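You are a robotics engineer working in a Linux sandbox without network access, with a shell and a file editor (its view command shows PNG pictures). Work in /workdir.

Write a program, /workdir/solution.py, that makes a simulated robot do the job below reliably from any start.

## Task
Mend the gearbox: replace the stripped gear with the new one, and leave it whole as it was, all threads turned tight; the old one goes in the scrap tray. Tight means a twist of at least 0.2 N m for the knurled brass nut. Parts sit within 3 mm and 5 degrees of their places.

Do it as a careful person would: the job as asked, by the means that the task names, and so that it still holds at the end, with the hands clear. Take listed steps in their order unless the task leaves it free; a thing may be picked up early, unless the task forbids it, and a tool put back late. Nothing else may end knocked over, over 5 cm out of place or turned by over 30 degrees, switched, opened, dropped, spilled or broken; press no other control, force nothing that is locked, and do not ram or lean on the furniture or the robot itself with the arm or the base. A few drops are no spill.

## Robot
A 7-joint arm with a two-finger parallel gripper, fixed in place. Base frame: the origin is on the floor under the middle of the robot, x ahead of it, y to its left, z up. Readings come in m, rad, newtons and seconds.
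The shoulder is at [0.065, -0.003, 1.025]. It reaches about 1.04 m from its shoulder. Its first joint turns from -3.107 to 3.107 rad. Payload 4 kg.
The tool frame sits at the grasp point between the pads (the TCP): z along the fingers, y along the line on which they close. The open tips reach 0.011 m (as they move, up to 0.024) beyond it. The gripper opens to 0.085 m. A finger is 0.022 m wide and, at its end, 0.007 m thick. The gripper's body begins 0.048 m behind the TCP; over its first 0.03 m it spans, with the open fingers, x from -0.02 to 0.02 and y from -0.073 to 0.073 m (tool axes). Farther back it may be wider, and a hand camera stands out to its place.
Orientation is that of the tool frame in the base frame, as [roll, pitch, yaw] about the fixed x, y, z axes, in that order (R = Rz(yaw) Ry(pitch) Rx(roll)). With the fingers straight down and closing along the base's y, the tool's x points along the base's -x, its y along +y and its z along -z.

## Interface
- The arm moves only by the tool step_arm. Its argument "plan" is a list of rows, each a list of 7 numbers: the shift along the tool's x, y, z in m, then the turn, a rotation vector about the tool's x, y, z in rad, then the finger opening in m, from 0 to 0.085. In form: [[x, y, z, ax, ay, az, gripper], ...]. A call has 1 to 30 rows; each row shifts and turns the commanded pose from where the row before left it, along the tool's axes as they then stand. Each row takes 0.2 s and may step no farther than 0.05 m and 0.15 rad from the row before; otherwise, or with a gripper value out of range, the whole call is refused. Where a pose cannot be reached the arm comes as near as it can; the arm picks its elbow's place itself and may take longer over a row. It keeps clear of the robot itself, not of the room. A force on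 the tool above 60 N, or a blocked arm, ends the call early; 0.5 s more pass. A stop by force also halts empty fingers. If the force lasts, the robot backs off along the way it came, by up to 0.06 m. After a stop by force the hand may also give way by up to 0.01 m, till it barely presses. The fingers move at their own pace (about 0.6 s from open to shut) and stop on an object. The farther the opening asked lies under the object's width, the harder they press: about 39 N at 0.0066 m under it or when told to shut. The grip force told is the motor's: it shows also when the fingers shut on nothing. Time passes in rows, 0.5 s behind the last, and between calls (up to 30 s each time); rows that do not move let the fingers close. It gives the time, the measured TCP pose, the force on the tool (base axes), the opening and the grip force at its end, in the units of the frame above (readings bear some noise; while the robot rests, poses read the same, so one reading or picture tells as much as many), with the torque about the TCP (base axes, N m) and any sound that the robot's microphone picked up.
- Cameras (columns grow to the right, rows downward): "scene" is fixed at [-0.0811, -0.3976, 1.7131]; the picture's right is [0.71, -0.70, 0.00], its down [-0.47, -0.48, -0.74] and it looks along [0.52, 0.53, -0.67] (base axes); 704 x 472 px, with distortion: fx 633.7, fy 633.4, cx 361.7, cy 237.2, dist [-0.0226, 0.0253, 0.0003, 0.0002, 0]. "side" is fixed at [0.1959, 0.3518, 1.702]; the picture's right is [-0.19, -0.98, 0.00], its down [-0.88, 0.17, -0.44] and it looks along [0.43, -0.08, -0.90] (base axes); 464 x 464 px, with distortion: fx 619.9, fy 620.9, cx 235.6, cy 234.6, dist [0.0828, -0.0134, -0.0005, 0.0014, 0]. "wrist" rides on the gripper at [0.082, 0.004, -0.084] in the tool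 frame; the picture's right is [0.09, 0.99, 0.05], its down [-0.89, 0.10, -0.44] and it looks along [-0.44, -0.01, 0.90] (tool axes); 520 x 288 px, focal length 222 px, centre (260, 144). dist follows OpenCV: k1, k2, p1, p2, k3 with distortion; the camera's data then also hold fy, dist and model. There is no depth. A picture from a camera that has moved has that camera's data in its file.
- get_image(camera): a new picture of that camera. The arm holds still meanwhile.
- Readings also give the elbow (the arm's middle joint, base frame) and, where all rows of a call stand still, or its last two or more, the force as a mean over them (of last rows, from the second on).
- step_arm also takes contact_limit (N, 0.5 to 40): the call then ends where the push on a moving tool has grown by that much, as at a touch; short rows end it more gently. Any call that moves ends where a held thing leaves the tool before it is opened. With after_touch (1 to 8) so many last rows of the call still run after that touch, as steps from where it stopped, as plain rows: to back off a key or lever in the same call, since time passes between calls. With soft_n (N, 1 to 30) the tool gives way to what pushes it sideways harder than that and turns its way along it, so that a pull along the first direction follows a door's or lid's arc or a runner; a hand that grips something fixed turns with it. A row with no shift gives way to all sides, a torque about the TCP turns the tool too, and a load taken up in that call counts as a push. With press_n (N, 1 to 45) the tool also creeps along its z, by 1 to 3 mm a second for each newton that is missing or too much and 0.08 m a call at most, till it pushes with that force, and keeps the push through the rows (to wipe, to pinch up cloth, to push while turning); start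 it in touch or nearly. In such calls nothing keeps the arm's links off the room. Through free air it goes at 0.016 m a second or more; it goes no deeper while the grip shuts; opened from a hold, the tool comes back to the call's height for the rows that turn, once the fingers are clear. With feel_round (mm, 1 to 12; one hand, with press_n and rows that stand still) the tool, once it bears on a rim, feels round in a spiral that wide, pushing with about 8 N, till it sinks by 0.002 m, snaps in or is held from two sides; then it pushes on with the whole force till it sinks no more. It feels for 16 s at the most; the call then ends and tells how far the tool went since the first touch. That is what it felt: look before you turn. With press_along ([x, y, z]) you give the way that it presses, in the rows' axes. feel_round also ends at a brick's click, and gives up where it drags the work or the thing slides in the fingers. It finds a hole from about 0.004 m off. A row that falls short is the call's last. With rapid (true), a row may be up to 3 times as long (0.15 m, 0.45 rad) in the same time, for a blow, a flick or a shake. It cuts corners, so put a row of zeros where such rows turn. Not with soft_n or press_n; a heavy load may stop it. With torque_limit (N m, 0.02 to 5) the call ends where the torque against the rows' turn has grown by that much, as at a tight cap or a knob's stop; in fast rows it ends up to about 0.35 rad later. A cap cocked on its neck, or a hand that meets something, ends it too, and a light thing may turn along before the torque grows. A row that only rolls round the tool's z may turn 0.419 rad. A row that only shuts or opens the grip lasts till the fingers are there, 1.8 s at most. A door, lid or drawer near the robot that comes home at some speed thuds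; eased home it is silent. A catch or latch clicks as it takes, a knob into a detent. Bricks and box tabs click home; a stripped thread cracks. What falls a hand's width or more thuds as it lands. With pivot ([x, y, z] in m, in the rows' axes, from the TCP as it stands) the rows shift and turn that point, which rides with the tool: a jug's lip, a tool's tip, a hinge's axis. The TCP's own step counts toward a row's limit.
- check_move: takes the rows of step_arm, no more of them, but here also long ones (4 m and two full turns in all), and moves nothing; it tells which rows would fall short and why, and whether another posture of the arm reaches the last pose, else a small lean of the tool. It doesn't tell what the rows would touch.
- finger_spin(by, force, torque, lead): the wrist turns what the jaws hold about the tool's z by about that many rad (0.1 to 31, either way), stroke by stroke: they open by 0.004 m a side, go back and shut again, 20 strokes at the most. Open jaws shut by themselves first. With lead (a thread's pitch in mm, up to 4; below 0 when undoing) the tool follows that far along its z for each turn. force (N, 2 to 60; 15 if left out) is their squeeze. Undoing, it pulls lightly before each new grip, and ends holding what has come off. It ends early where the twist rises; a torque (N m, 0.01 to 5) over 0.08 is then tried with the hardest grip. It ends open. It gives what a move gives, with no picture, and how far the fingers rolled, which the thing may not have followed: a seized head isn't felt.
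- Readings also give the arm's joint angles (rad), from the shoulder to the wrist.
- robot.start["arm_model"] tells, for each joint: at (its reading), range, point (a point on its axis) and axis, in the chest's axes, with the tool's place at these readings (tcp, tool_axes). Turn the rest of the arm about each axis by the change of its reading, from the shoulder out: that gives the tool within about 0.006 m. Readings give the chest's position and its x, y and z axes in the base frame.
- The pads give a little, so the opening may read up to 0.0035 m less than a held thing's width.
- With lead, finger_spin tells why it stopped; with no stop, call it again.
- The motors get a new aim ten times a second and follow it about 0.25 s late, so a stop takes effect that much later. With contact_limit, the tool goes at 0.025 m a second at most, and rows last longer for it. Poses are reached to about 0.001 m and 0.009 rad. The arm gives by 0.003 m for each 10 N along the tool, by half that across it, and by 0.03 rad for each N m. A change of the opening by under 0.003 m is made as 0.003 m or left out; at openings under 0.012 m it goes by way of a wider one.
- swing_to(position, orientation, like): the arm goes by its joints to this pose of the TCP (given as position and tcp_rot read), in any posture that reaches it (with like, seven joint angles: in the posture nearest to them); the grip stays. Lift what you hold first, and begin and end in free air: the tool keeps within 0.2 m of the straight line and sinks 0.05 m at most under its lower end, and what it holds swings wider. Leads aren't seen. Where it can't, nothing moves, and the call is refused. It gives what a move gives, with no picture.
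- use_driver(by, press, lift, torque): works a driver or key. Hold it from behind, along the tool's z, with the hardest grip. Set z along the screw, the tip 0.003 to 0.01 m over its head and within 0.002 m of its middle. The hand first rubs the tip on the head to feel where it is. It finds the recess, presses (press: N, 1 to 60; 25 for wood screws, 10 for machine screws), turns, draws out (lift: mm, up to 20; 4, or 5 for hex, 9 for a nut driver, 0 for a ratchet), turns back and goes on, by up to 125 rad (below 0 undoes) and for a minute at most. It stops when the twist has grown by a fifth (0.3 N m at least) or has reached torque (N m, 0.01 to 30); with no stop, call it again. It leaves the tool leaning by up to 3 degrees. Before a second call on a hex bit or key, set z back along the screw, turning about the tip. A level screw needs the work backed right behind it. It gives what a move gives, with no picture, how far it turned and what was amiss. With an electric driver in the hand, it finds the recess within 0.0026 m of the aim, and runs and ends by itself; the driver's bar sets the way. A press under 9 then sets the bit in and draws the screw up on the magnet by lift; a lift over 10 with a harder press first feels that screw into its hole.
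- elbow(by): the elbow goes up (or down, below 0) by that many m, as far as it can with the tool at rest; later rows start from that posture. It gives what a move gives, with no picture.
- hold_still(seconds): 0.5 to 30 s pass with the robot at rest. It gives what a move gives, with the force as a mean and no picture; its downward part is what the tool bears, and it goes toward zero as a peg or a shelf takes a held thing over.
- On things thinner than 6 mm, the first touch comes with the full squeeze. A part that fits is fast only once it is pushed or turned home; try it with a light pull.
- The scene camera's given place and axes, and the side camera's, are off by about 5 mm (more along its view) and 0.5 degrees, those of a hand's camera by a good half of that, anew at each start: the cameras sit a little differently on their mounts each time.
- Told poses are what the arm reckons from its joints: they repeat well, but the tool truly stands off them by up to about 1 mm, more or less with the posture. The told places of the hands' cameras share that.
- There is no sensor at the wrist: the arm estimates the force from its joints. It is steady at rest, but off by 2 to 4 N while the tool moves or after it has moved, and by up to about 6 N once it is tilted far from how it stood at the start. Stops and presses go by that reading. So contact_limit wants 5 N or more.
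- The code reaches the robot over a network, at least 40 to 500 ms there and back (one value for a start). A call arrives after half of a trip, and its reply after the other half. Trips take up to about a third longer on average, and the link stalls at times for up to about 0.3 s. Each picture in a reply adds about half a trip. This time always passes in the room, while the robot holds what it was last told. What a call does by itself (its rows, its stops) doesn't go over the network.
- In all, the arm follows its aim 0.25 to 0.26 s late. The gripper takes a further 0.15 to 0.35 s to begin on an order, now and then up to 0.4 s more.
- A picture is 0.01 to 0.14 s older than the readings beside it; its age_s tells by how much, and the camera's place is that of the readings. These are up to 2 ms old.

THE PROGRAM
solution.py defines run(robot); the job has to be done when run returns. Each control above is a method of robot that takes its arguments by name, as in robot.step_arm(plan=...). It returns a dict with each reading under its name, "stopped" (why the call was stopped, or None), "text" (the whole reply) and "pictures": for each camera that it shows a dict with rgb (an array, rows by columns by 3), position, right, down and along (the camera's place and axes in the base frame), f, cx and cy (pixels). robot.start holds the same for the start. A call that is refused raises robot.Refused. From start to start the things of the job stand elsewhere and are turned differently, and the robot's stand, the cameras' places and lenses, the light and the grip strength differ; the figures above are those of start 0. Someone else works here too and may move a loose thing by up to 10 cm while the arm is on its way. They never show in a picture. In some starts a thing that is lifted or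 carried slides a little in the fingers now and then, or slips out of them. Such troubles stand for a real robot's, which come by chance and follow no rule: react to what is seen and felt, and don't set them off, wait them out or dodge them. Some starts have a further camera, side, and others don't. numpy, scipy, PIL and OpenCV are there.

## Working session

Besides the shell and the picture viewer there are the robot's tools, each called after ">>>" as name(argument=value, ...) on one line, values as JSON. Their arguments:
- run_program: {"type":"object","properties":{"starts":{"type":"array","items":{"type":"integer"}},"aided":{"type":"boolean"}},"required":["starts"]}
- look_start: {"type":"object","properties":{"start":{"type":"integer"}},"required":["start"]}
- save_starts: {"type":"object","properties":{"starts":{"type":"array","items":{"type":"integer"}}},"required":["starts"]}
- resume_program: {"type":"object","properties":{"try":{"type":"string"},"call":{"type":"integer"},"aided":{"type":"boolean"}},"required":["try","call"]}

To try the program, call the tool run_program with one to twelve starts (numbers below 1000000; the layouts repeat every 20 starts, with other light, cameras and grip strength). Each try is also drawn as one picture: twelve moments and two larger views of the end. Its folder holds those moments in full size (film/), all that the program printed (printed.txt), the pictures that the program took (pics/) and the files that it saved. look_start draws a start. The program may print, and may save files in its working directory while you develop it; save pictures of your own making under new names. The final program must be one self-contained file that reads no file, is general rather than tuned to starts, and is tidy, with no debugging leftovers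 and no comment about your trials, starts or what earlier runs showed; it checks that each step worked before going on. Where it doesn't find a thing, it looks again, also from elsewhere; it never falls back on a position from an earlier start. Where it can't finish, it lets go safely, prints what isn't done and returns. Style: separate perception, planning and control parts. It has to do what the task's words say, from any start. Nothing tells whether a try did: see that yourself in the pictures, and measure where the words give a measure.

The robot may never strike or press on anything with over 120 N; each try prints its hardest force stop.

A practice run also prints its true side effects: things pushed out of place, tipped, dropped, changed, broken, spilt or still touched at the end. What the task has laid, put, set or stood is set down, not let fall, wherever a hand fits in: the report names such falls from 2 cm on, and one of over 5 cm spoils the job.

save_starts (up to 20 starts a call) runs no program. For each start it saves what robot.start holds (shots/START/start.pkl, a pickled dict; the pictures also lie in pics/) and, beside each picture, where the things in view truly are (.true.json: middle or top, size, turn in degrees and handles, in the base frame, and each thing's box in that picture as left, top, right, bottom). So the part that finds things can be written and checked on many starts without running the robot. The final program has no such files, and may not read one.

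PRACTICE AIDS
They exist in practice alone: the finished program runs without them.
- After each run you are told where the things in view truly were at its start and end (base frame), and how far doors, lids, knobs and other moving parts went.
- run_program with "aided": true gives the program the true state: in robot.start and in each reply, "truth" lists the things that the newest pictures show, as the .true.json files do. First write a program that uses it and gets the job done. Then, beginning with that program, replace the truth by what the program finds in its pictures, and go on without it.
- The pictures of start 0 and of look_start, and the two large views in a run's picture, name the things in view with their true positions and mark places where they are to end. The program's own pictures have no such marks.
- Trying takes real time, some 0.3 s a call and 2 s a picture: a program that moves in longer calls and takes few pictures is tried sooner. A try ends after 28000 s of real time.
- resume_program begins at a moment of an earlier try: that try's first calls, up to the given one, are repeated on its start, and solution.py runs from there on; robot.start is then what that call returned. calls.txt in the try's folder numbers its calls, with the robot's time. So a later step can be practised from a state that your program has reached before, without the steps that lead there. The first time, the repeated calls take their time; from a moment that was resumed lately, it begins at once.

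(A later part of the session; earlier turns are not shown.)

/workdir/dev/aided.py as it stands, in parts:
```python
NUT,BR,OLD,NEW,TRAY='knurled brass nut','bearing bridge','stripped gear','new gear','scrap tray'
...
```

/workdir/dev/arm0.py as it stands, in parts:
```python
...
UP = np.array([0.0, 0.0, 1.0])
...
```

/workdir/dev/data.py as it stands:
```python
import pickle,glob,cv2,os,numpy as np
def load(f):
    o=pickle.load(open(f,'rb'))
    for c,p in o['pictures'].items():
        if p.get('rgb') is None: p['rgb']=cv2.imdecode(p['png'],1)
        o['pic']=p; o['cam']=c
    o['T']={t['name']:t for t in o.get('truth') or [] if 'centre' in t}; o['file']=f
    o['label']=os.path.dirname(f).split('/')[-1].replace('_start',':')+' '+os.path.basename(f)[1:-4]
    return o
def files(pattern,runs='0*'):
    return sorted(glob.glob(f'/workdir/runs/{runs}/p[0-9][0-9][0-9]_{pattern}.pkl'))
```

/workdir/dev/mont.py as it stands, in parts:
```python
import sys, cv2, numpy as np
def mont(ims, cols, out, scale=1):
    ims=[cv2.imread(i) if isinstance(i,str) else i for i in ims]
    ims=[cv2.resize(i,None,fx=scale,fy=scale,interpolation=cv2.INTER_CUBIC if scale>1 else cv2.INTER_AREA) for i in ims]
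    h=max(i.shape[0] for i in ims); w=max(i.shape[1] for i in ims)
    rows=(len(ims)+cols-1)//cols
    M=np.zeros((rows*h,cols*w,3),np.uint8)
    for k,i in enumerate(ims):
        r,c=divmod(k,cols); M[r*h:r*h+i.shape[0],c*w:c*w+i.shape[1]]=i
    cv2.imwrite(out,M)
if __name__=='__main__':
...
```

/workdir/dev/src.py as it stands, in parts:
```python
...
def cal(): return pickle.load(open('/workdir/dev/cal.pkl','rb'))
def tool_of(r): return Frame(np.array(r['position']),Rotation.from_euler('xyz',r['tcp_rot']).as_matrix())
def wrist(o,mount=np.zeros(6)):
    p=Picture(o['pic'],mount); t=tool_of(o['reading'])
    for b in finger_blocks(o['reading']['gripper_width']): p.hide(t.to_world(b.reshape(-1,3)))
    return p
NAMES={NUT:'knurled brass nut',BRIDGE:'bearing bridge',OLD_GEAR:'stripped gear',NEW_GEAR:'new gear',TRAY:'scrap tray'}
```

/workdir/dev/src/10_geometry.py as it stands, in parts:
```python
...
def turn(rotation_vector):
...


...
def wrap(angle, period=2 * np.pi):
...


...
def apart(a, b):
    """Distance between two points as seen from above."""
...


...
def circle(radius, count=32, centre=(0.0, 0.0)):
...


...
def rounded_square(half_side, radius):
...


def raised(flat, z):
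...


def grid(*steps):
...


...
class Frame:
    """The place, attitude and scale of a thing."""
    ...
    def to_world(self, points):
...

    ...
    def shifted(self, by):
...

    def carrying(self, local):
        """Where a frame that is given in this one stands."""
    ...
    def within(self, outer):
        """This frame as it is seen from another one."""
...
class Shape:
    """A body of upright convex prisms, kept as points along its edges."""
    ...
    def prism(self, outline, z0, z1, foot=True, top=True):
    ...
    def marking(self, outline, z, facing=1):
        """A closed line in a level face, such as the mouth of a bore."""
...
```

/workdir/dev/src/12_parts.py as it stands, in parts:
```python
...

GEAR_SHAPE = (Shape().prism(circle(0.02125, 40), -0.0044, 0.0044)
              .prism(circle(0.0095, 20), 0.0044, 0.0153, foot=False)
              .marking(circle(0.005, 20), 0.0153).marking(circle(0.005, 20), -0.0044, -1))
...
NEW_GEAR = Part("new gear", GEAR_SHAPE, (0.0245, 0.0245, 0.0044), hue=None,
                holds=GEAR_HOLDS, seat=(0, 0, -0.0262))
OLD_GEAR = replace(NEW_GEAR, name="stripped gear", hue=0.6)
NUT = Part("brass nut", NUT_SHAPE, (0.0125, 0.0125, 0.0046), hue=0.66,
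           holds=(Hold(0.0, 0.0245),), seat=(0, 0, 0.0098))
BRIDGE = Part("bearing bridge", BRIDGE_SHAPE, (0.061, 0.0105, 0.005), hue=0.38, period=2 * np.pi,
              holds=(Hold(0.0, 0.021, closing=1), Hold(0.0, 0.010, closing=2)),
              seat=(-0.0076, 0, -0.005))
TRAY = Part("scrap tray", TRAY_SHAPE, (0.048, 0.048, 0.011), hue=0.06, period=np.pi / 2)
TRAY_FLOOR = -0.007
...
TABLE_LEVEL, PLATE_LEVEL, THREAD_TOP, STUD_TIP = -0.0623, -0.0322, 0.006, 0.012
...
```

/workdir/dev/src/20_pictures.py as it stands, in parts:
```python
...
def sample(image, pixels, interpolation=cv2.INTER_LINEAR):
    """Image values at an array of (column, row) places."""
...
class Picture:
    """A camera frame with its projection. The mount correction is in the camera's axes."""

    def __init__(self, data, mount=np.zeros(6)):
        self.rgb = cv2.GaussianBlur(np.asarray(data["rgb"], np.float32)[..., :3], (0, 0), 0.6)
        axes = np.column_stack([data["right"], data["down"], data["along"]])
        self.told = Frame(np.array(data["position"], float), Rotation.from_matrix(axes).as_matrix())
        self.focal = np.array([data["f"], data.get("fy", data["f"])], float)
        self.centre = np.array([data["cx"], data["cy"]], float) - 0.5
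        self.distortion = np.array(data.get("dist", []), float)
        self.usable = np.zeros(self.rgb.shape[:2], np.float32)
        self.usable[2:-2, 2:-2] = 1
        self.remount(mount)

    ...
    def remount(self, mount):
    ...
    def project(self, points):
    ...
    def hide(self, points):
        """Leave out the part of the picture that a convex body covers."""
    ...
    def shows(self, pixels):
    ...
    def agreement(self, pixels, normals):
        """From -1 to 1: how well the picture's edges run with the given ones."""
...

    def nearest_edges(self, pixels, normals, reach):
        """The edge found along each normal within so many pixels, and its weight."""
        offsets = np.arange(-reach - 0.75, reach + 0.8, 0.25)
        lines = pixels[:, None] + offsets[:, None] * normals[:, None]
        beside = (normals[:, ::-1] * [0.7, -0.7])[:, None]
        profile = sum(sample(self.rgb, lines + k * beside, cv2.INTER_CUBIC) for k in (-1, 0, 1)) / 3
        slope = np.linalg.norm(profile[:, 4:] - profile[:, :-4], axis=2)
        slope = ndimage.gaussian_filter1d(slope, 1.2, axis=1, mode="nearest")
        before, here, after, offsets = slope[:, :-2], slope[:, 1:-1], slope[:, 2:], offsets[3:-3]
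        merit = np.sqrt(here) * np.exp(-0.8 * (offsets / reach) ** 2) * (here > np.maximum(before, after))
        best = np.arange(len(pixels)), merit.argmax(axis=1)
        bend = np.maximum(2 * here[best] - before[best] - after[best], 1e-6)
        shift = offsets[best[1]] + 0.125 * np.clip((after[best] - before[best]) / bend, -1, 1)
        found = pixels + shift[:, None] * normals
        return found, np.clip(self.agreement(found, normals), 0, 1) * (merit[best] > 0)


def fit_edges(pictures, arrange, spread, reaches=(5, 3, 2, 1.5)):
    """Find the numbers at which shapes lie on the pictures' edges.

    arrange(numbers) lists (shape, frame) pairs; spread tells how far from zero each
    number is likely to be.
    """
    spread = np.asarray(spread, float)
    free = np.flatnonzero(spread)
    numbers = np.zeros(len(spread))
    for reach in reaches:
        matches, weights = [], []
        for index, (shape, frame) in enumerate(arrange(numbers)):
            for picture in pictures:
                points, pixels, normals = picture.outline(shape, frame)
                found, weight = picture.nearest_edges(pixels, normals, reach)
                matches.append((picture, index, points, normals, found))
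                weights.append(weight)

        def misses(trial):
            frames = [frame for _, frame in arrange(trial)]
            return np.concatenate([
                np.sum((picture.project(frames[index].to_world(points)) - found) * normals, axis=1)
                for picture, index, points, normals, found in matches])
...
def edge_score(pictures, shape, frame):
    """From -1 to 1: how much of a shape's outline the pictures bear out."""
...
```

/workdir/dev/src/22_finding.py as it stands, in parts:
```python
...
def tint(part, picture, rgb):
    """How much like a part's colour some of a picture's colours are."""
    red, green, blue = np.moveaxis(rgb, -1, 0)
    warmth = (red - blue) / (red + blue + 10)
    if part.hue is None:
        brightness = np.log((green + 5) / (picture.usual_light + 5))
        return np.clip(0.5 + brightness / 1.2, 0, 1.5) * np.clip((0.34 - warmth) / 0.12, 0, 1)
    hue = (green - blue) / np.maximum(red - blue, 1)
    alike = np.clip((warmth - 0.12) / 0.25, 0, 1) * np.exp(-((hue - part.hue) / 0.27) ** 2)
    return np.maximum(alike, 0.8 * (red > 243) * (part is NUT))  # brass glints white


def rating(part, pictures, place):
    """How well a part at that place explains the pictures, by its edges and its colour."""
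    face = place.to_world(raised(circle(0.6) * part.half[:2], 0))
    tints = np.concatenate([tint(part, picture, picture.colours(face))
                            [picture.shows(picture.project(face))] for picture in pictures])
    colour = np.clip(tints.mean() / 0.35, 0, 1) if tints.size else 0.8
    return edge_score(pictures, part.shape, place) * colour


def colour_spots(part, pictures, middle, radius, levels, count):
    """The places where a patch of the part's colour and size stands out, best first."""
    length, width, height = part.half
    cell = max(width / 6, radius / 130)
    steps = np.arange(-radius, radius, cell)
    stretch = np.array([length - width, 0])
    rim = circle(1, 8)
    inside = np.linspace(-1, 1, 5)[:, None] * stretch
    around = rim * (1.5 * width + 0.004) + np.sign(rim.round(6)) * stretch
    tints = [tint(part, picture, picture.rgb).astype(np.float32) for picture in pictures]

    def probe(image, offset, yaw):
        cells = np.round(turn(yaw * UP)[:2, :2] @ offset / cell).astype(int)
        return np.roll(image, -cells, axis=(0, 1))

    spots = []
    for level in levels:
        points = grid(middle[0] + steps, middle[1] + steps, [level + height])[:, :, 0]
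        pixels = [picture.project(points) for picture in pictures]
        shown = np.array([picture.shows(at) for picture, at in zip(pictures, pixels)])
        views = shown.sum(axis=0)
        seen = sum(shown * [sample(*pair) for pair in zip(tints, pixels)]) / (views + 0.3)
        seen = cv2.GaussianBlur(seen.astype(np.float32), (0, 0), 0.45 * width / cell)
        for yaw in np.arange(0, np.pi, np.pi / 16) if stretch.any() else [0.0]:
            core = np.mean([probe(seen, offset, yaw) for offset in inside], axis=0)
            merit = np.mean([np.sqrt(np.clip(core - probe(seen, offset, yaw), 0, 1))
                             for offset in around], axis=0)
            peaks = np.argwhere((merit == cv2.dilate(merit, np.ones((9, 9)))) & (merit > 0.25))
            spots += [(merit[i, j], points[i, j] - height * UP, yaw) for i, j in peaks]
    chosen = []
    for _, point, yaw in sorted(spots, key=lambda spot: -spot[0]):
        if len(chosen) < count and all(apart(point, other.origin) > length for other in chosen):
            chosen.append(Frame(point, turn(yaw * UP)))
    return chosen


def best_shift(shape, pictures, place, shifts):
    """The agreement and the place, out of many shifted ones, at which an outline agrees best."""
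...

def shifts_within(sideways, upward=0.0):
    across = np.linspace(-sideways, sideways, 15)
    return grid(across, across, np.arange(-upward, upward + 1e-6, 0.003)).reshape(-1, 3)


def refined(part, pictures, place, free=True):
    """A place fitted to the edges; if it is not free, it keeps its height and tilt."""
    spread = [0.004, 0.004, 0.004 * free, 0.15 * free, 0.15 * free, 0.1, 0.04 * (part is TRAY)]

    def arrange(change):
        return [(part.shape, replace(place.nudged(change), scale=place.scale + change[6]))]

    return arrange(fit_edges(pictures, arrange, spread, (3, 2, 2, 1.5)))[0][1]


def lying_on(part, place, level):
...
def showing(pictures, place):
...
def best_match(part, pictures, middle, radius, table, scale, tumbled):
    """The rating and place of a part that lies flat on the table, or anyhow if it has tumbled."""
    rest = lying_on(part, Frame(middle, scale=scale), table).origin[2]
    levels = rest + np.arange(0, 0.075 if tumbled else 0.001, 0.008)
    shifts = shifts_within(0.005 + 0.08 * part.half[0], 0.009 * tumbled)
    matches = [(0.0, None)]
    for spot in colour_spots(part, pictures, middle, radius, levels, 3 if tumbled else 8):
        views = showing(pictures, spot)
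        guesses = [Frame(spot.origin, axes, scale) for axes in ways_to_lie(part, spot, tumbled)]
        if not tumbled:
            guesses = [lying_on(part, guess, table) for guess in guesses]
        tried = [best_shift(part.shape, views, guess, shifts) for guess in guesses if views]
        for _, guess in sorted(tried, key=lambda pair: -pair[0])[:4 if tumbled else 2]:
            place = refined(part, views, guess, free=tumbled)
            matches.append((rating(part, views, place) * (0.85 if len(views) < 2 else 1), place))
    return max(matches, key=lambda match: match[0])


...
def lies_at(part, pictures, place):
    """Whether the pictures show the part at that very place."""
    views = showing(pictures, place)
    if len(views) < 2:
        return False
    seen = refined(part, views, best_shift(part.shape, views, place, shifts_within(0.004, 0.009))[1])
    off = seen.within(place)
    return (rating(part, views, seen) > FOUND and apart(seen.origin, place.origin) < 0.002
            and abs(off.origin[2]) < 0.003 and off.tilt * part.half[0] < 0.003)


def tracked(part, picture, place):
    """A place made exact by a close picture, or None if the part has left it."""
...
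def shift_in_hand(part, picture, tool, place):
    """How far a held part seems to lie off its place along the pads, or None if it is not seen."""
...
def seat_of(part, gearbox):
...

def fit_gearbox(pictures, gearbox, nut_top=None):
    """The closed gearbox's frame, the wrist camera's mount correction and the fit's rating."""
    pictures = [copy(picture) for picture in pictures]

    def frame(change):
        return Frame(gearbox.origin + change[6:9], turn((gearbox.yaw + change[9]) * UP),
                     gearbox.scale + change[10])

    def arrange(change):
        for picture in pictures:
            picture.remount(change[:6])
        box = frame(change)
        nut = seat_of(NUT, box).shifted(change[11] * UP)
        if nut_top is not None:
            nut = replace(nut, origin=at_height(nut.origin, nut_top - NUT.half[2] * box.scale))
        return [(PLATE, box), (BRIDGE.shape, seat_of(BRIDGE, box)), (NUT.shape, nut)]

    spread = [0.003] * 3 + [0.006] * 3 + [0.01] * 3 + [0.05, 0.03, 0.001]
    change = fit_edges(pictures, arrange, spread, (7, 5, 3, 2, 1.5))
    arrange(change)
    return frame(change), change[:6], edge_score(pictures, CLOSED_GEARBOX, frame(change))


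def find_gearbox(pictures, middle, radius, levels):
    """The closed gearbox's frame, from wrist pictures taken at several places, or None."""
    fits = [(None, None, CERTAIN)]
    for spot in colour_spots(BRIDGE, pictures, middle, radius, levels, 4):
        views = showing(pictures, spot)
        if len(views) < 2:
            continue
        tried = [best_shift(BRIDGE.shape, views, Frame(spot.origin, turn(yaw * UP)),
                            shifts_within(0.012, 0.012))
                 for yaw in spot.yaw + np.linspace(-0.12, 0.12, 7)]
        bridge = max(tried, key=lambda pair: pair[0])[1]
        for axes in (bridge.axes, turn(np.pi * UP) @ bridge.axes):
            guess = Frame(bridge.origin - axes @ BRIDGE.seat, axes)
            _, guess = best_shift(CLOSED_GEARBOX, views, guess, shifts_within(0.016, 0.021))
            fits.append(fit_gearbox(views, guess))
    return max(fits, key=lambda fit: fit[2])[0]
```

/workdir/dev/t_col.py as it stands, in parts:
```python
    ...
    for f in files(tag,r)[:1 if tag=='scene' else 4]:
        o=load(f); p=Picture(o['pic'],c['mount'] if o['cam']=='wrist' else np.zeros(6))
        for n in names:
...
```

```bash
cd /workdir/dev && python3 - <<'EOF'
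s=open('src/20_pictures.py').read()
s=s.replace('''    def nearest_edges(self''','''    def slid(self, pixels, normals, reach):
        """An outline moved as a whole, by up to so many pixels, to where it agrees best."""
        steps = np.arange(-reach, reach + 1)
        tried = pixels + grid(steps, steps).reshape(-1, 1, 2)
        return tried[self.agreement(tried, normals).sum(axis=1).argmax()]

    def nearest_edges(self''')
s=s.replace("reaches=(5, 3, 2, 1.5)):","reaches=(3, 2, 2, 1.5), slide=0):").replace('''    number is likely to be.
''','''    number is likely to be. With slide, whole outlines may lie that many pixels off.
''').replace('''                found, weight = picture.nearest_edges(''','''                pixels = picture.slid(pixels, normals, slide)
                found, weight = picture.nearest_edges(''')
open('src/20_pictures.py','w').write(s)
s=open('src/22_finding.py').read()
s=s.replace("spread, (3, 2, 2, 1.5)))","spread))")
a=s.index("def fit_gearbox"); b=s.index("def find_gearbox")
s=s[:a]+'''def fit_gearbox(pictures, guess, nut_top=None):
    """The closed gearbox's frame, the wrist camera's mount correction and the fit's rating."""
    pictures = [copy(picture) for picture in pictures]

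    def placed(change):
        for picture in pictures:
            picture.remount(change[:6])
        return Frame(guess.origin + change[6:9], turn((guess.yaw + change[9]) * UP),
                     guess.scale + change[10])

    def in_detail(change):
        gearbox = placed(rough + change)
        nut = seat_of(NUT, gearbox)
        slack = change[11] if nut_top is None else nut_top - nut.to_world([0, 0, NUT.half[2]])[2]
        return [(PLATE, gearbox), (BRIDGE.shape, seat_of(BRIDGE, gearbox)),
                (NUT.shape, nut.shifted(slack * UP))]

    spread = [0.003] * 3 + [0.006] * 3 + [0.01] * 3 + [0.05, 0.03, 0.001]
    rough = fit_edges(pictures, lambda change: [(CLOSED_GEARBOX, placed(change))], spread,
                      reaches=(5, 4, 3), slide=14)
    change = rough + fit_edges(pictures, in_detail, spread, (5, 3, 2, 1.5))
    gearbox = placed(change)
    return gearbox, change[:6], edge_score(pictures, CLOSED_GEARBOX, gearbox)


'''+s[b:]
open('src/22_finding.py','w').write(s)
EOF
python3 t_box.py | cut -c1-150; cat > t1.py <<'EOF'
from src import *
r='011_start2'; c=cal()[r]; ws=[wrist(load(f)) for f in files('survey',r)]
for s in colour_spots(BRIDGE,ws,c['S']+[.05,-.04,0],0.3,np.arange(0.62,0.93,0.012),8): print((s.origin-c['S'])*100,s.yaw,len(showing(ws,s)))
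ims=[]
for p in ws:
    im=p.rgb[...,::-1].copy(); im[p.usable==0]+=(50,0,0); ims+=[im.clip(0,255).astype('uint8'),cv2.cvtColor((255*tint(BRIDGE,p,p.rgb)).astype('uint8'),cv2.COLOR_GRAY2BGR)]
for tag in('heldnut','overnew'):
    p=wrist(load(files(tag,r)[0]),c['mount']); im=255*(p.rgb[...,::-1]/255)**.6; im[p.usable==0]+=(50,0,0); ims.append(im.clip(0,255).astype('uint8'))
mont(ims,2,'/workdir/view/a.png')
EOF
python3 t1.py
```

```text
start1 1.2s [ 3.1 -6.  -5. ] -0.0 [0.74 0.59] 2.6s [ 0.  -0.  -3.6] 0.001 [0.76 0.5  0.16]
start2 1.0s None None [0.18 0.15] 2.8s [ 0. -0. -0.] -0.0 [0.75 0.5  0.13]
start3 1.3s [ 2.9 -3.7  0.2] 0.001 [0.77 0.51 0.32] 2.0s [ 0.  -0.   0.8] 0.0 [0.72 0.51 0.16]
start20 1.1s [ 3.9 -0.4  0.7] -0.004 [0.7  0.55] 2.2s [ 0.  -0.   0.6] 0.0 [0.76 0.53 0.11]
start27 1.0s [-1.2 -1.3 -3.6] 0.001 [0.76 0.53] 2.5s [ 0.  -0.  -2.7] -0.0 [0.73 0.49 0.12]
start28 1.3s [ 2.  -4.3 -3.9] 0.003 [0.74 0.56 0.19] 2.7s [ 0.  -0.  -3.8] 0.0 [0.77 0.5  0.12]
start29 1.3s [-0.4  1.3 -3.5] -0.001 [0.81 0.58 0.2 ] 2.8s [ 0.  -0.  -3.5] 0.001 [0.78 0.53 0.14]
start4 1.5s [ 4.1 -0.5 -3. ] 0.0 [0.75 0.55 0.3 ] 2.2s [ 0.   0.  -1.3] 0.0 [0.73 0.47 0.1 ]
start5 1.1s [ 1.4 -3.1 -0.6] 0.001 [0.77 0.56] 2.9s [-0.  -0.   2.6] 0.0 [0.81 0.53 0.11]
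start6 1.2s [-2.4  0.6 -0.1] 0.002 [0.73 0.55] 2.5s [ 0.  -0.   0.4] -0.0 [0.78 0.54 0.14]
start7 1.3s [-0.   4.2  1.2] 0.002 [0.7  0.52 0.25] 2.3s [ 0.  -0.   1.5] -0.0 [0.7  0.48 0.21]
start8 1.6s [ 1.1 -3.9 -5. ] 0.002 [0.69 0.51 0.28] 2.5s [-0.   0.  -4.1] 0.0 [0.77 0.53 0.16]
start9 1.0s [-1.9  1.1 -1.4] 0.0 [0.77 0.55] 2.3s [ 0.  -0.  -0.8] -0.0 [0.77 0.49 0.22]
[ 33.38 -22.    -5.54] 1.7671458676442586 1
[-0.77  3.85  2.86] 1.5707963267948966 1
[ 27.62 -18.54  -0.74] 1.7671458676442586 1
[  2.23  -3.08 -10.34] 1.9634954084936207 2
[-24.08  -8.38  -0.74] 2.1598449493429825 1
[ 21.15 -15.54   4.06] 1.7671458676442586 1
[-1.92 11.    8.86] 1.5707963267948966 1
[-16.46  -8.85  11.26] 1.5707963267948966 1
```

View /workdir/view/a.png

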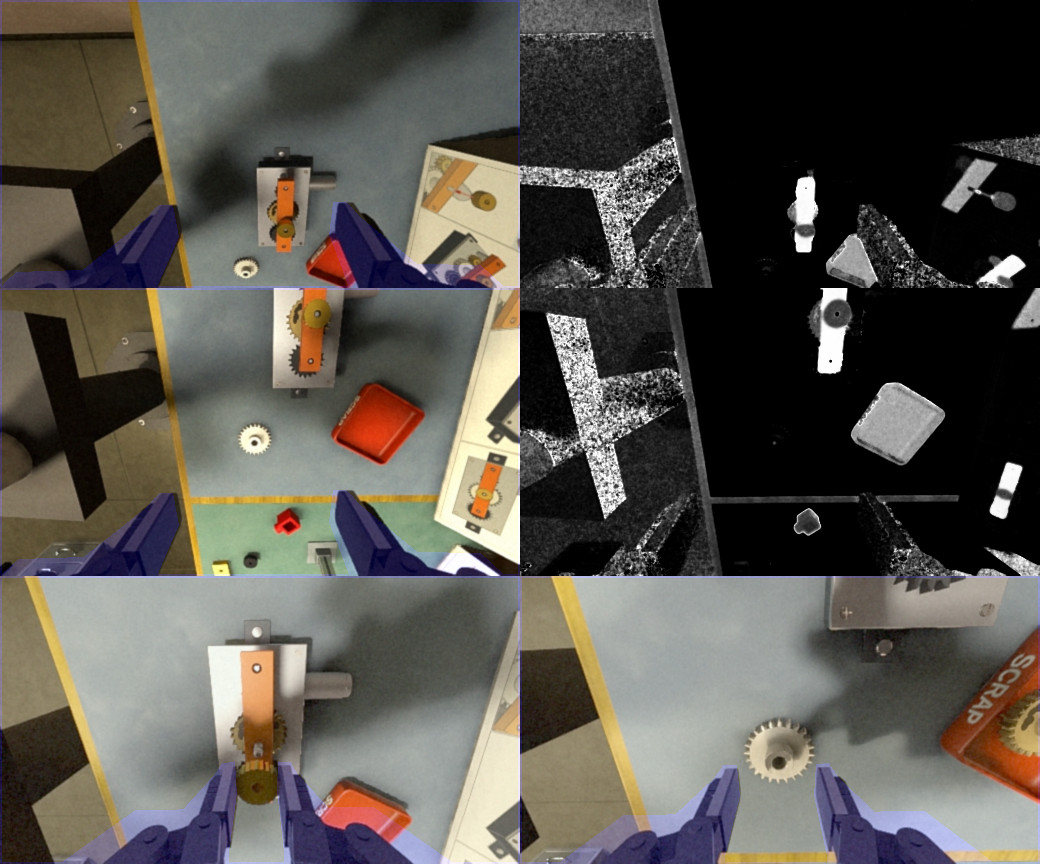

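```bash
cd /workdir/dev && python3 - <<'EOF'
s=open('src/20_pictures.py').read()
s=s.replace('''    """A camera frame with its projection. The mount correction is in the camera's axes."""

    def __init__(self, data, mount=np.zeros(6)):
        self.rgb = cv2.GaussianBlur(np.asarray(data["rgb"], np.float32)[..., :3], (0, 0), 0.6)
''','''    """A camera frame, with corrections for the camera's mount (in its axes) and colour cast."""

    def __init__(self, data, mount, balance):
        rgb = (np.asarray(data["rgb"])[..., :3] * balance).astype(np.float32)
        self.rgb = cv2.GaussianBlur(rgb, (0, 0), 0.6)
''')
open('src/20_pictures.py','w').write(s)
s=open('src/22_finding.py').read()
s=s.replace('''            peaks = np.argwhere(''','''            merit *= views >= min(2, len(pictures))
            peaks = np.argwhere(''')
s=s.replace('''        if len(views) < 2:
            continue
        tried = [best_shift(BRIDGE''','''        tried = [best_shift(BRIDGE''').replace(" * (0.85 if len(views) < 2 else 1)","")
s=s.replace('''def find_gearbox''','''def colour_balance(pictures, gearbox):
    """Gains that make the gearbox's steel plate grey."""
    plate = gearbox.to_world(grid(np.linspace(-0.06, 0.06, 13), [-0.032, 0.032], [PLATE_LEVEL]))
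    colours = np.reshape([picture.colours(plate) for picture in pictures], (-1, 3)) + 1
    return np.clip(np.median(colours[:, :1] / colours, axis=0), 0.75, 1.4)


def find_gearbox''')
open('src/22_finding.py','w').write(s)
s=open('src.py').read()
s=s.replace("def wrist(o,mount=np.zeros(6)):\n    p=Picture(o['pic'],mount)","def wrist(o,c=dict(mount=np.zeros(6),bal=1)):\n    p=Picture(o['pic'],c['mount'],c['bal'])")
open('src.py','w').write(s)
EOF
cat > t1.py <<'EOF'
from src import *
C=cal()
for r,c in C.items():
    c['box']=Frame(c['S'],turn(c['Y']*UP),c['s']); c['bal']=1
    c['bal']=colour_balance([wrist(load(f),c) for f in files('cal',r)],c['box']); print(c['bal'][1:],end='')
pickle.dump({r:{k:v for k,v in c.items() if k!='box'} for r,c in C.items()},open('cal.pkl','wb'))
EOF
python3 t1.py; sed -i "s/p=Picture(o\['pic'\],c\['mount'\] if o\['cam'\]=='wrist' else np.zeros(6))/p=wrist(o,c)/; /^st=pickle/d; /print(r\[4:\]/d" t_col.py; python3 t_col.py
cat > t_find.py <<'EOF'
from src import *
ims=[]
for r,c in cal().items():
    box=Frame(c['S'],turn(c['Y']*UP),c['s']); table=box.to_world([0,0,TABLE_LEVEL])[2]; out=[r[9:]]
    for part,tag in((NEW_GEAR,'new'),(BRIDGE,'bridge'),(NUT,'nut')):
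        fs=[files(k+tag,r)[-1:] for k in('far','near','over','grip')]
        if not all(fs[:3]): continue
        os_=[load(f[0]) for f in fs if f]; ps=[wrist(o,c) for o in os_]; t=os_[2]['T'][NAMES[part]]; t0=time.time()
        sc,pl=best_match(part,ps[:2],np.array(t['centre'])+[.03,.02,0],0.14,table,c['s'],False); t1=time.time()
        sc2,pl2=best_match(part,ps[:2],np.array(t['centre'])+[.03,.02,0],0.14,table,c['s'],True); t2=time.time()
        tr=tracked(part,ps[2],pl)
        out+=['|',tag,'%.2f/%.2f t%.0f z%.1f'%(sc,sc2,np.degrees(pl2.tilt),(pl2.origin-pl.origin)[2]*1e3),'e%.1f'%(apart(pl.origin,t['centre'])*1e3),'FLIP' if pl.tilt>1 else '','y%.0f'%wrap(np.degrees(pl.yaw)-t['yaw'],360) if part is BRIDGE else '','tr %.2f %.1f'%(rating(part,ps[2:3],tr),apart(tr.origin,pl.origin)*1e3) if tr else 'LOST']
        if len(ps)>3 and tr and os_[3]['reading']['gripper_width']>0.016:
            tool=tool_of(os_[3]['reading']); g=tr.within(tool); g=g.shifted([0,-g.origin[1],0]); sh=shift_in_hand(part,ps[3],tool,tool.carrying(g))
            o=load(files('held'+tag,r)[-1]); tool=tool_of(o['reading']); sh2=shift_in_hand(part,wrist(o,c),tool,tool.carrying(g))
            out+=['h',*[None if v is None else round(v*1e3,1) for v in(sh,sh2)]]
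    print(*out)
print('time',t1-t0,t2-t1)
EOF
python3 t_find.py
```

```text
[1.08 1.24][1.08 1.2 ][0.98 1.07][1.09 1.31][1.07 1.2 ][1.03 1.05][1.06 1.08][1.11 1.31][1.1  1.19][1.18 1.19][1.04 1.02][1.05 1.27][1.08 1.17]
new gear 50
[[ -0.1   -0.09  -0.     0.01   0.04   0.09   0.09]
 [-35.33 -28.55   0.37   0.68   1.39   5.36  10.67]
 [ 59.96  90.75 134.61 161.13 223.85 265.99 274.18]
 [  0.93   1.2    1.67   2.2    2.67   3.4    3.59]]
knurled brass nut 91
[[  0.41   0.42   0.48   0.55   0.59   0.75   0.81]
 [  0.54   0.58   0.62   0.65   0.68   0.76   0.77]
 [ 11.43  17.    30.54  46.31  76.85 133.33 172.26]
 [  0.16   0.22   0.36   0.49   0.77   1.51   2.17]]
bearing bridge 71
[[  0.37   0.49   0.57   0.66   0.73   0.84   0.87]
 [  0.29   0.31   0.36   0.4    0.44   0.58   0.62]
 [ 21.12  29.24  51.32  70.74  88.88 122.96 168.21]
 [  0.33   0.37   0.63   0.81   1.05   2.46   2.83]]
stripped gear 24
[[  0.13   0.14   0.24   0.27   0.31   0.4    0.42]
 [  0.31   0.49   0.61   0.66   0.71   0.86   0.88]
 [ 32.81  39.91  59.55  81.   103.35 151.28 166.62]
 [  0.59   0.62   0.76   0.91   1.19   1.69   1.71]]
scrap tray 23
[[  0.24   0.27   0.36   0.44   0.51   0.66   0.82]
 [ -0.14  -0.12  -0.03   0.04   0.11   0.21   0.22]
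 [ 48.11  50.03  66.28  78.15 101.25 123.69 125.58]
 [  0.64   0.67   0.76   0.95   1.26   1.93   1.97]]
1 | new 0.18/0.27 t85 z11.3 e127.9 FLIP  LOST | bridge 0.92/0.92 t1 z0.0 e0.7  y0 tr 0.94 0.1 h -0.4 -0.2 | nut 0.81/0.82 t2 z0.0 e0.9   tr 0.77 0.2 h -0.2 0.1
2 | new 0.62/0.25 t127 z10.9 e0.6   tr 0.36 0.3 h 0.4 1.2 | bridge 0.91/0.92 t0 z-0.4 e1.1  y-0 tr 0.86 0.2 h -0.1 0.4 | nut 0.81/0.81 t1 z1.3 e0.9   tr 0.72 0.2 h -0.3 -1.1
3 | new 0.64/0.30 t124 z7.5 e0.5   tr 0.37 0.2 h -0.4 -0.1 | bridge 0.92/0.92 t1 z0.3 e0.6  y-0 tr 0.92 0.2 h None None
20 | new 0.18/0.23 t115 z22.3 e139.9   LOST | bridge 0.91/0.92 t1 z-0.1 e0.4  y-0 tr 0.90 0.2 h -0.2 0.6 | nut 0.77/0.77 t27 z-4.4 e0.4   tr 0.77 0.2 h -0.0 0.1
27 | new 0.58/0.19 t37 z-5.1 e0.2   tr 0.35 0.2 h -0.1 0.1 | bridge 0.91/0.91 t0 z-0.3 e0.3  y0 tr 0.88 0.2 h 0.0 -0.0 | nut 0.77/0.76 t3 z0.8 e0.4   tr 0.76 0.1 h -0.2 0.1
28 | new 0.49/0.23 t91 z10.0 e0.8   tr 0.49 0.0 h -0.3 -0.3 | bridge 0.93/0.93 t1 z0.2 e0.6  y0 tr 0.89 0.2 h -0.2 -0.2 | nut 0.71/0.72 t29 z-3.2 e1.2   tr 0.70 0.3 h -0.5 -0.5
29 | new 0.58/0.21 t36 z33.2 e0.6   tr 0.39 0.1
4 | new 0.53/0.16 t91 z-2.9 e0.1   tr 0.41 0.2 h 0.0 None | bridge 0.92/0.93 t1 z-0.3 e0.4  y0 tr 0.89 0.1 h -0.0 0.3 | nut 0.81/0.81 t3 z0.9 e0.6   tr 0.70 0.2 h 0.2 -0.5
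5 | new 0.14/0.34 t92 z-4.8 e118.4 FLIP  LOST | bridge 0.95/0.95 t1 z0.3 e0.3  y-0 tr 0.92 0.4 h -0.2 0.1 | nut 0.77/0.83 t24 z-2.3 e0.5   tr 0.73 0.2 h 0.3 0.3
6 | new 0.46/0.21 t36 z50.5 e0.6   tr 0.43 0.3
7
8 | new 0.14/0.19 t66 z52.3 e9.4   LOST | bridge 0.89/0.88 t2 z1.3 e1.3  y-0 tr 0.89 0.2 h 0.2 -0.2 | nut 0.81/0.83 t2 z-2.1 e0.8   tr 0.81 0.3 h -0.1 -0.3
9 | new 0.63/0.19 t121 z6.3 e0.9   tr 0.34 0.3
time 0.18029165267944336 1.0684292316436768
```

```bash
cd /workdir/dev && cat > t1.py <<'EOF'
from src import *
ims=[]
for r in('011_start1','012_start20','012_start5','012_start8'):
    c=cal()[r]; os_=[load(files(k+'new',r)[-1]) for k in('far','near')]; ps=[wrist(o,c) for o in os_]; ce=np.array(os_[1]['T']['new gear']['centre']); print(r,os_[0]['T']['new gear']['centre'],ce*1e3)
    print(*[((s.origin-ce)[:2]*1e3).round() for s in colour_spots(NEW_GEAR,ps,ce+[.03,.02,0],0.14,[ce[2]-0.0055],8)])
    ims+=[p.rgb[:230,130:390,::-1].clip(0,255).astype('uint8') for p in ps]
mont(ims,4,'/workdir/view/a.png')
EOF
python3 t1.py
```

```text
011_start1 [0.628, 0.127, 0.744] [628. 127. 744.]
[-20.  72.] [  61. -120.] [143. -96.] [ -69. -120.] [-102.   72.] [127.  72.] [131.  11.] [-12. -51.]
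012_start20 [0.478, 0.107, 0.748] [478. 107. 748.]
[  17. -112.] [ -65. -116.] [-77.  51.] [143. -47.] [ 4. 43.] [159. -87.] [-61. -47.] [  86. -120.]
012_start5 [0.568, 0.038, 0.746] [568.  38. 746.]
[ 131. -112.] [-41. -96.] [  53. -108.] [98. 60.] [-110.  -18.] [ 0. 60.] [-110.   72.] [-20.   2.]
012_start8 [0.602, -0.045, 0.757] [602. -45. 757.]
[ -32. -104.] [  57. -120.] [ -98. -116.] [ 4. 76.] [135. -96.] [ -4. -14.] [-28. -59.] [168.  68.]
```

View /workdir/view/a.png

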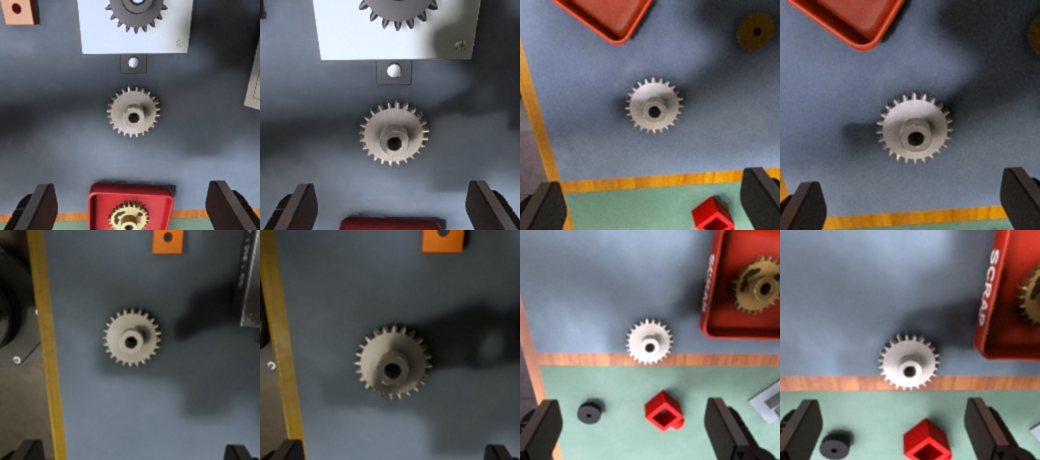

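```bash
cd /workdir/dev && python3 - <<'EOF'
s=open('src/22_finding.py').read()
s=s.replace('''        return np.clip(0.5 + brightness / 1.2, 0, 1.5) * np.clip((0.34 - warmth) / 0.12, 0, 1)''','''        return np.clip(0.6 + brightness / 1.5, 0, 1) * np.clip((0.21 - warmth) / 0.1, 0, 1)''')
s=s.replace("np.clip((warmth - 0.12) / 0.25, 0, 1)","np.clip((warmth - 0.08) / 0.2, 0, 1)")
s=s.replace('''    tints = [tint(part, picture, picture.rgb).astype(np.float32) for picture in pictures]
''','''    tints = [tint_image(part, picture) for picture in pictures]
''')
s=s.replace('''def rating(''','''def tint_image(part, picture):
    image = tint(part, picture, picture.rgb).astype(np.float32)
    if part.hue is None:  # white in shadow is like the mat in light, but for its sharp borders
        green = picture.rgb[..., 1] + 5
        image *= np.clip(np.log(green / cv2.erode(green, np.ones((15, 15)))) / 0.5 - 0.4, 0, 1)
    return image


def rating(''')
s=s.replace('''def shifts_within(sideways, upward=0.0):
    across = np.linspace(-sideways, sideways, 15)
''','''def shifts_within(sideways, upward=0.0, count=15):
    across = np.linspace(-sideways, sideways, count)
''').replace("shifts_within(0.005 + 0.08 * part.half[0], 0.009 * tumbled)","shifts_within(min(0.6 * part.half[0], 0.013), 0.009 * tumbled, 21)")
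s=s.replace("0.45 * width / cell","0.5 * width / cell")
open('src/22_finding.py','w').write(s)
s=open('src/12_parts.py').read()
s=s.replace('''GEAR_SHAPE = (Shape().prism(circle(0.02125, 40), -0.0044, 0.0044)
''','''GEAR_ROOT = circle(0.0214, 36)
GEAR_SHAPE = (Shape().prism(GEAR_ROOT, -0.0044, 0.0044, foot=False, top=False)
              .marking(GEAR_ROOT, 0.0044).marking(GEAR_ROOT, -0.0044, -1)
''').replace("circle(0.0095, 20), 0.0044","circle(0.0095, 16), 0.0044").replace('name="stripped gear", hue=0.6)','name="stripped gear", hue=0.66)').replace("hue=0.38","hue=0.41").replace("hue=0.06","hue=0.04")
open('src/12_parts.py','w').write(s)
EOF
python3 t_find.py | cut -c1-75
cat > t_find2.py <<'EOF'
from src import *
for r,c in cal().items():
    box=Frame(c['S'],turn(c['Y']*UP),c['s']); table=box.to_world([0,0,TABLE_LEVEL])[2]; out=[r[9:]]
    o=load(files('survey',r)[1]); p=wrist(o,c)
    for part in(NEW_GEAR,TRAY,NUT,BRIDGE):
        sc,pl=best_match(part,[p],c['S']+[0,-.1,0],0.4,table,c['s'],False); t=c['T'][NAMES[part]]
        out+=['|',part.name[:5],'%.2f e%.0f'%(sc,apart(pl.origin,t['centre'])*1e3) if pl else None]
        if part is TRAY: out+=['y%.0f s%.3f'%(wrap(np.degrees(pl.yaw)-t['yaw'],90),pl.scale*.096/t['size'][0])]
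    for tag,part in(('oldgear',OLD_GEAR),('oldgear',NEW_GEAR),('newin',NEW_GEAR),('newin',OLD_GEAR),('heldold',NEW_GEAR),('stud',BRIDGE),('stud',NUT),('done',NUT)):
        for f in files(tag,r)[:1]:
            p=wrist(load(f),c); out+=[tag[:3]+':'+part.name[:3],'%.2f'%rating(part,[p],refined(part,[p],seat_of(part,box),False))]
    for f in files('heldold',r)[1:2]:
        o=load(f); p=wrist(o,c); tool=tool_of(o['reading']); p.hide(Frame(tool.origin-0.03*UP,scale=1.2).to_world(GEAR_SHAPE.corners))
        sc,pl=best_match(TRAY,[wrist(load(files('tray',r)[0]),c)],tool.origin,0.15,table,c['s'],False); tr=tracked(TRAY,p,pl)
        out+=['tray %.2f'%sc,tr and '%.2f'%rating(TRAY,[p],tr)]
    for f in files('leftold',r)[:1]:
        o=load(f); sc,pl=best_match(OLD_GEAR,[wrist(o,c)],tool.origin,0.15,table+.004,c['s'],False); out+=['in %.2f e%.0f'%(sc,1e3*apart(pl.origin,tool.origin))]
    print(*out)
EOF
python3 t_find2.py
```

```text
1 | new 0.51/0.51 t0 z-0.2 e1.0   tr 0.54 0.6 h -0.2 -0.0 | bridge 0.92/0.9
2 | new 0.61/0.65 t1 z-1.5 e0.6   tr 0.40 0.3 h 0.4 1.3 | bridge 0.91/0.92 
3 | new 0.74/0.75 t0 z-1.1 e0.4   tr 0.50 0.2 h -0.4 0.0 | bridge 0.92/0.92
20 | new 0.54/0.57 t1 z-1.2 e0.4   tr 0.52 0.1 h 0.2 0.2 | bridge 0.91/0.92
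27 | new 0.63/0.64 t0 z-0.5 e0.2   tr 0.48 0.2 h -0.2 0.1 | bridge 0.91/0.9
28 | new 0.55/0.59 t0 z-1.4 e0.8   tr 0.54 0.1 h -0.4 -0.4 | bridge 0.93/0.
29 | new 0.64/0.55 t35 z3.8 e0.6   tr 0.44 0.2
4 | new 0.60/0.64 t0 z-1.8 e0.1   tr 0.53 0.2 h 0.0 -0.2 | bridge 0.92/0.93
5 | new 0.55/0.57 t1 z-0.8 e0.4   tr 0.59 0.4 h -0.3 -0.2 | bridge 0.95/0.9
6 | new 0.56/0.59 t1 z-1.3 e0.6   tr 0.53 0.3
7
8 | new 0.55/0.57 t0 z-0.8 e1.0   tr 0.55 0.2 h -0.3 0.0 | bridge 0.89/0.88
9 | new 0.65/0.69 t0 z-1.1 e0.9   tr 0.43 0.3
time 0.14176154136657715 1.3515546321868896
1 | new g 0.60 e1 | scrap 0.87 e3 y-0 s0.966 | brass 0.44 e161 | beari 0.45 e161 old:str 0.26 old:new 0.10 new:new 0.33 new:str 0.01 hel:new 0.06 stu:bea 0.84 stu:bra 0.09 don:bra 0.66 tray 0.94 0.88 in 0.63 e0
2 | new g 0.62 e0 | scrap 0.76 e2 y-1 s0.973 | brass 0.47 e459 | beari 0.30 e6 old:str 0.35 old:new 0.21 new:new 0.43 new:str 0.00 hel:new -0.07 stu:bea 0.82 stu:bra 0.12 don:bra 0.65 tray 0.90 0.84 in 0.58 e1
3 | new g 0.68 e1 | scrap 0.91 e0 y-0 s0.940 | brass 0.37 e233 | beari 0.51 e234 old:str 0.39 old:new 0.39 new:new 0.38 new:str 0.00 hel:new 0.03 stu:bea 0.76 stu:bra 0.11 tray 0.90 0.78 in 0.71 e1
20 | new g 0.64 e0 | scrap 0.80 e2 y0 s0.972 | brass 0.44 e234 | beari 0.41 e239 old:str 0.30 old:new 0.06 new:new 0.30 new:str 0.02 hel:new -0.03 stu:bea 0.82 stu:bra 0.08 don:bra 0.61 tray 0.74 0.90 in 0.51 e1
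27 | new g 0.68 e1 | scrap 0.65 e8 y0 s1.036 | brass 0.35 e335 | beari 0.37 e9 old:str 0.40 old:new 0.38 new:new 0.41 new:str 0.00 hel:new -0.05 stu:bea 0.80 stu:bra 0.13 don:bra 0.55 tray 0.84 0.88 in 0.65 e2
28 | new g 0.67 e1 | scrap 0.85 e2 y0 s0.970 | brass 0.32 e13 | beari 0.40 e10 old:str 0.37 old:new 0.14 new:new 0.24 new:str 0.00 hel:new -0.10 stu:bea 0.79 stu:bra 0.01 don:bra 0.62 tray 0.90 0.79 in 0.58 e1
29 | new g 0.56 e0 | scrap 0.78 e3 y-0 s0.953 | brass 0.35 e395 | beari 0.34 e472 old:str 0.07 old:new 0.03 hel:new 0.00 stu:bea 0.87 stu:bra 0.13 tray 0.77 0.72 in 0.60 e0
4 | new g 0.68 e1 | scrap 0.83 e2 y-0 s0.966 | brass 0.42 e218 | beari 0.44 e10 old:str 0.42 old:new 0.29 new:new 0.46 new:str 0.00 hel:new 0.01 stu:bea 0.78 stu:bra 0.12 don:bra 0.60 tray 0.93 0.82 in 0.56 e1
5 | new g 0.69 e1 | scrap 0.84 e1 y-0 s0.961 | brass 0.39 e297 | beari 0.47 e297 old:str 0.40 old:new 0.01 new:new 0.38 new:str 0.12 hel:new -0.00 stu:bea 0.84 stu:bra 0.06 don:bra 0.67 tray 0.95 0.83 in 0.65 e1
6 | new g 0.61 e0 | scrap 0.82 e4 y-1 s0.975 | brass 0.29 e338 | beari 0.36 e503 old:str 0.22 old:new 0.04 hel:new -0.08 stu:bea 0.80 stu:bra 0.12 tray 0.91 0.87 in 0.62 e1
7 | new g 0.65 e1 | scrap 0.62 e8 y0 s1.044 | brass 0.28 e9 | beari 0.20 e362 old:str 0.44 old:new 0.44 hel:new 0.05 stu:bea 0.77 stu:bra 0.08 tray 0.83 0.83
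8 | new g 0.67 e1 | scrap 0.89 e1 y1 s0.968 | brass 0.52 e440 | beari 0.47 e264 old:str 0.23 old:new 0.03 new:new 0.28 new:str 0.01 hel:new -0.01 stu:bea 0.81 stu:bra 0.11 don:bra 0.60 tray 0.92 0.82 in 0.66 e1
9 | new g 0.67 e1 | scrap 0.77 e1 y0 s0.970 | brass 0.42 e47 | beari 0.22 e395 old:str 0.34 old:new 0.30 hel:new -0.03 stu:bea 0.82 stu:bra 0.16 tray 0.91 0.87 in 0.54 e0
```

```bash
cd /workdir/dev && cat > t1.py <<'EOF'
from src import *
import src
def teeth(picture,place,R,z):
    ring=place.to_world(raised(circle(R,192),z)); px=picture.project(ring)
    light=np.log(sample(picture.rgb,px)+5); wave=np.tanh((light-ndimage.uniform_filter1d(light,8,axis=0,mode='wrap'))/0.03)*picture.shows(px)[:,None]
    return np.abs(np.fft.fft(wave,axis=0)[24]).max()/192/0.637
for R,z in((0.0225,0.003),(0.023,0.002),(0.0235,0.001),(0.0225,0.0044)):
  res={}
  for r,c in cal().items():
    box=Frame(c['S'],turn(c['Y']*UP),c['s']); table=box.to_world([0,0,TABLE_LEVEL])[2]; st=seat_of(NEW_GEAR,box)
    for tag in('oldgear','newin','heldold'):
        for f in files(tag,r)[:1]:
            p=wrist(load(f),c); v=[teeth(p,st.shifted(k*1e-3*UP),R,z) for k in range(-4,30)]; res.setdefault(tag,[]).append('%.2f@%d'%(max(v),np.argmax(v)-4))
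    for f in files('nearnew',r)[-1:]:
        o=load(f); p=wrist(o,c); pl=refined(NEW_GEAR,[p],lying_on(NEW_GEAR,Frame(np.array(o['T']['new gear']['centre']),scale=c['s']),table),False); res.setdefault('near',[]).append('%.2f'%teeth(p,pl,R,z))
  print(R,z)
  for k,v in res.items(): print(' ',k,*v)
for name,sh in(('a',Shape(0.005).prism(rounded_square(0.048,0.011),-0.011,0.011,foot=False).marking(rounded_square(0.0445,0.008),0.011)),('b',Shape(0.005).prism(rounded_square(0.048,0.011),-0.011,0.011,foot=False))):
  object.__setattr__(TRAY,'shape',sh); out=[]
  for r,c in cal().items():
    sc,pl=best_match(TRAY,[wrist(load(files('survey',r)[1]),c)],c['S']+[0,-.1,0],0.4,c['S'][2]+TABLE_LEVEL*c['s'],1.0,False); t=c['T']['scrap tray']; out+=['%.2f e%.0f s%.2f;'%(sc,apart(pl.origin,t['centre'])*1e3,pl.scale*.096/t['size'][0])]
  print(name,*out)
EOF
python3 t1.py
```

```text
0.0225 0.003
  oldgear 0.72@1 0.66@-4 0.68@6 0.79@4 0.63@-4 0.45@5 0.29@3 0.60@7 0.70@5 0.57@4 0.66@2 0.68@3 0.51@-4
  newin 0.85@-1 0.73@7 0.79@1 0.76@1 0.83@3 0.62@3 0.79@4 0.76@2 0.71@2
  heldold 0.19@26 0.29@18 0.18@15 0.26@11 0.25@-4 0.25@4 0.28@2 0.25@17 0.22@9 0.19@17 0.29@-4 0.18@-4 0.19@11
  near 0.93 0.95 0.93 0.94 0.99 0.94 0.94 0.92 0.79 0.93 0.96 0.96
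0.023 0.002
  oldgear 0.64@2 0.50@-4 0.61@8 0.72@5 0.56@-4 0.39@8 0.28@-4 0.47@9 0.64@6 0.54@6 0.54@3 0.63@4 0.43@-4
  newin 0.80@1 0.60@7 0.76@4 0.72@2 0.77@5 0.56@6 0.66@2 0.74@3 0.69@3
  heldold 0.23@21 0.29@-4 0.22@15 0.30@12 0.23@-4 0.23@0 0.31@5 0.26@-3 0.24@-4 0.22@22 0.36@-4 0.19@1 0.22@11
  near 0.85 0.89 0.85 0.80 0.89 0.89 0.91 0.89 0.71 0.87 0.76 0.94
0.0235 0.001
  oldgear 0.57@4 0.33@-2 0.43@8 0.64@6 0.51@-4 0.33@12 0.30@-4 0.29@8 0.52@6 0.50@-4 0.41@4 0.58@5 0.36@-3
  newin 0.78@2 0.46@8 0.74@5 0.65@3 0.64@5 0.52@6 0.55@4 0.71@6 0.66@4
  heldold 0.23@-1 0.25@19 0.24@17 0.27@12 0.22@1 0.26@21 0.28@5 0.25@15 0.25@-4 0.18@13 0.39@-4 0.22@3 0.19@3
  near 0.69 0.83 0.68 0.60 0.81 0.81 0.75 0.78 0.68 0.74 0.54 0.83
0.0225 0.0044
  oldgear 0.72@0 0.52@-4 0.68@5 0.78@3 0.54@6 0.45@3 0.29@1 0.60@5 0.70@4 0.56@2 0.67@1 0.68@2 0.41@8
  newin 0.84@-2 0.73@6 0.80@0 0.76@-1 0.83@1 0.62@2 0.80@2 0.76@0 0.71@1
  heldold 0.19@19 0.28@17 0.18@13 0.27@10 0.20@-4 0.25@2 0.29@1 0.24@15 0.21@8 0.19@20 0.28@10 0.18@19 0.20@9
  near 0.89 0.85 0.94 0.93 0.95 0.88 0.93 0.92 0.79 0.80 0.93 0.93
a 0.81 e3 s0.97; 0.71 e2 s0.98; 0.83 e2 s0.95; 0.78 e1 s1.00; 0.79 e6 s1.01; 0.80 e3 s1.01; 0.74 e5 s1.00; 0.80 e4 s1.01; 0.75 e2 s0.97; 0.82 e4 s0.98; 0.74 e5 s1.00; 0.85 e3 s1.02; 0.69 e1 s0.99;
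b 0.89 e3 s0.97; 0.84 e2 s0.98; 0.91 e0 s0.94; 0.80 e2 s0.97; 0.78 e8 s1.04; 0.78 e6 s1.03; 0.82 e3 s0.98; 0.86 e3 s0.97; 0.87 e2 s0.97; 0.77 e10 s1.05; 0.76 e8 s1.04; 0.73 e8 s1.07; 0.80 e2 s0.98;
```

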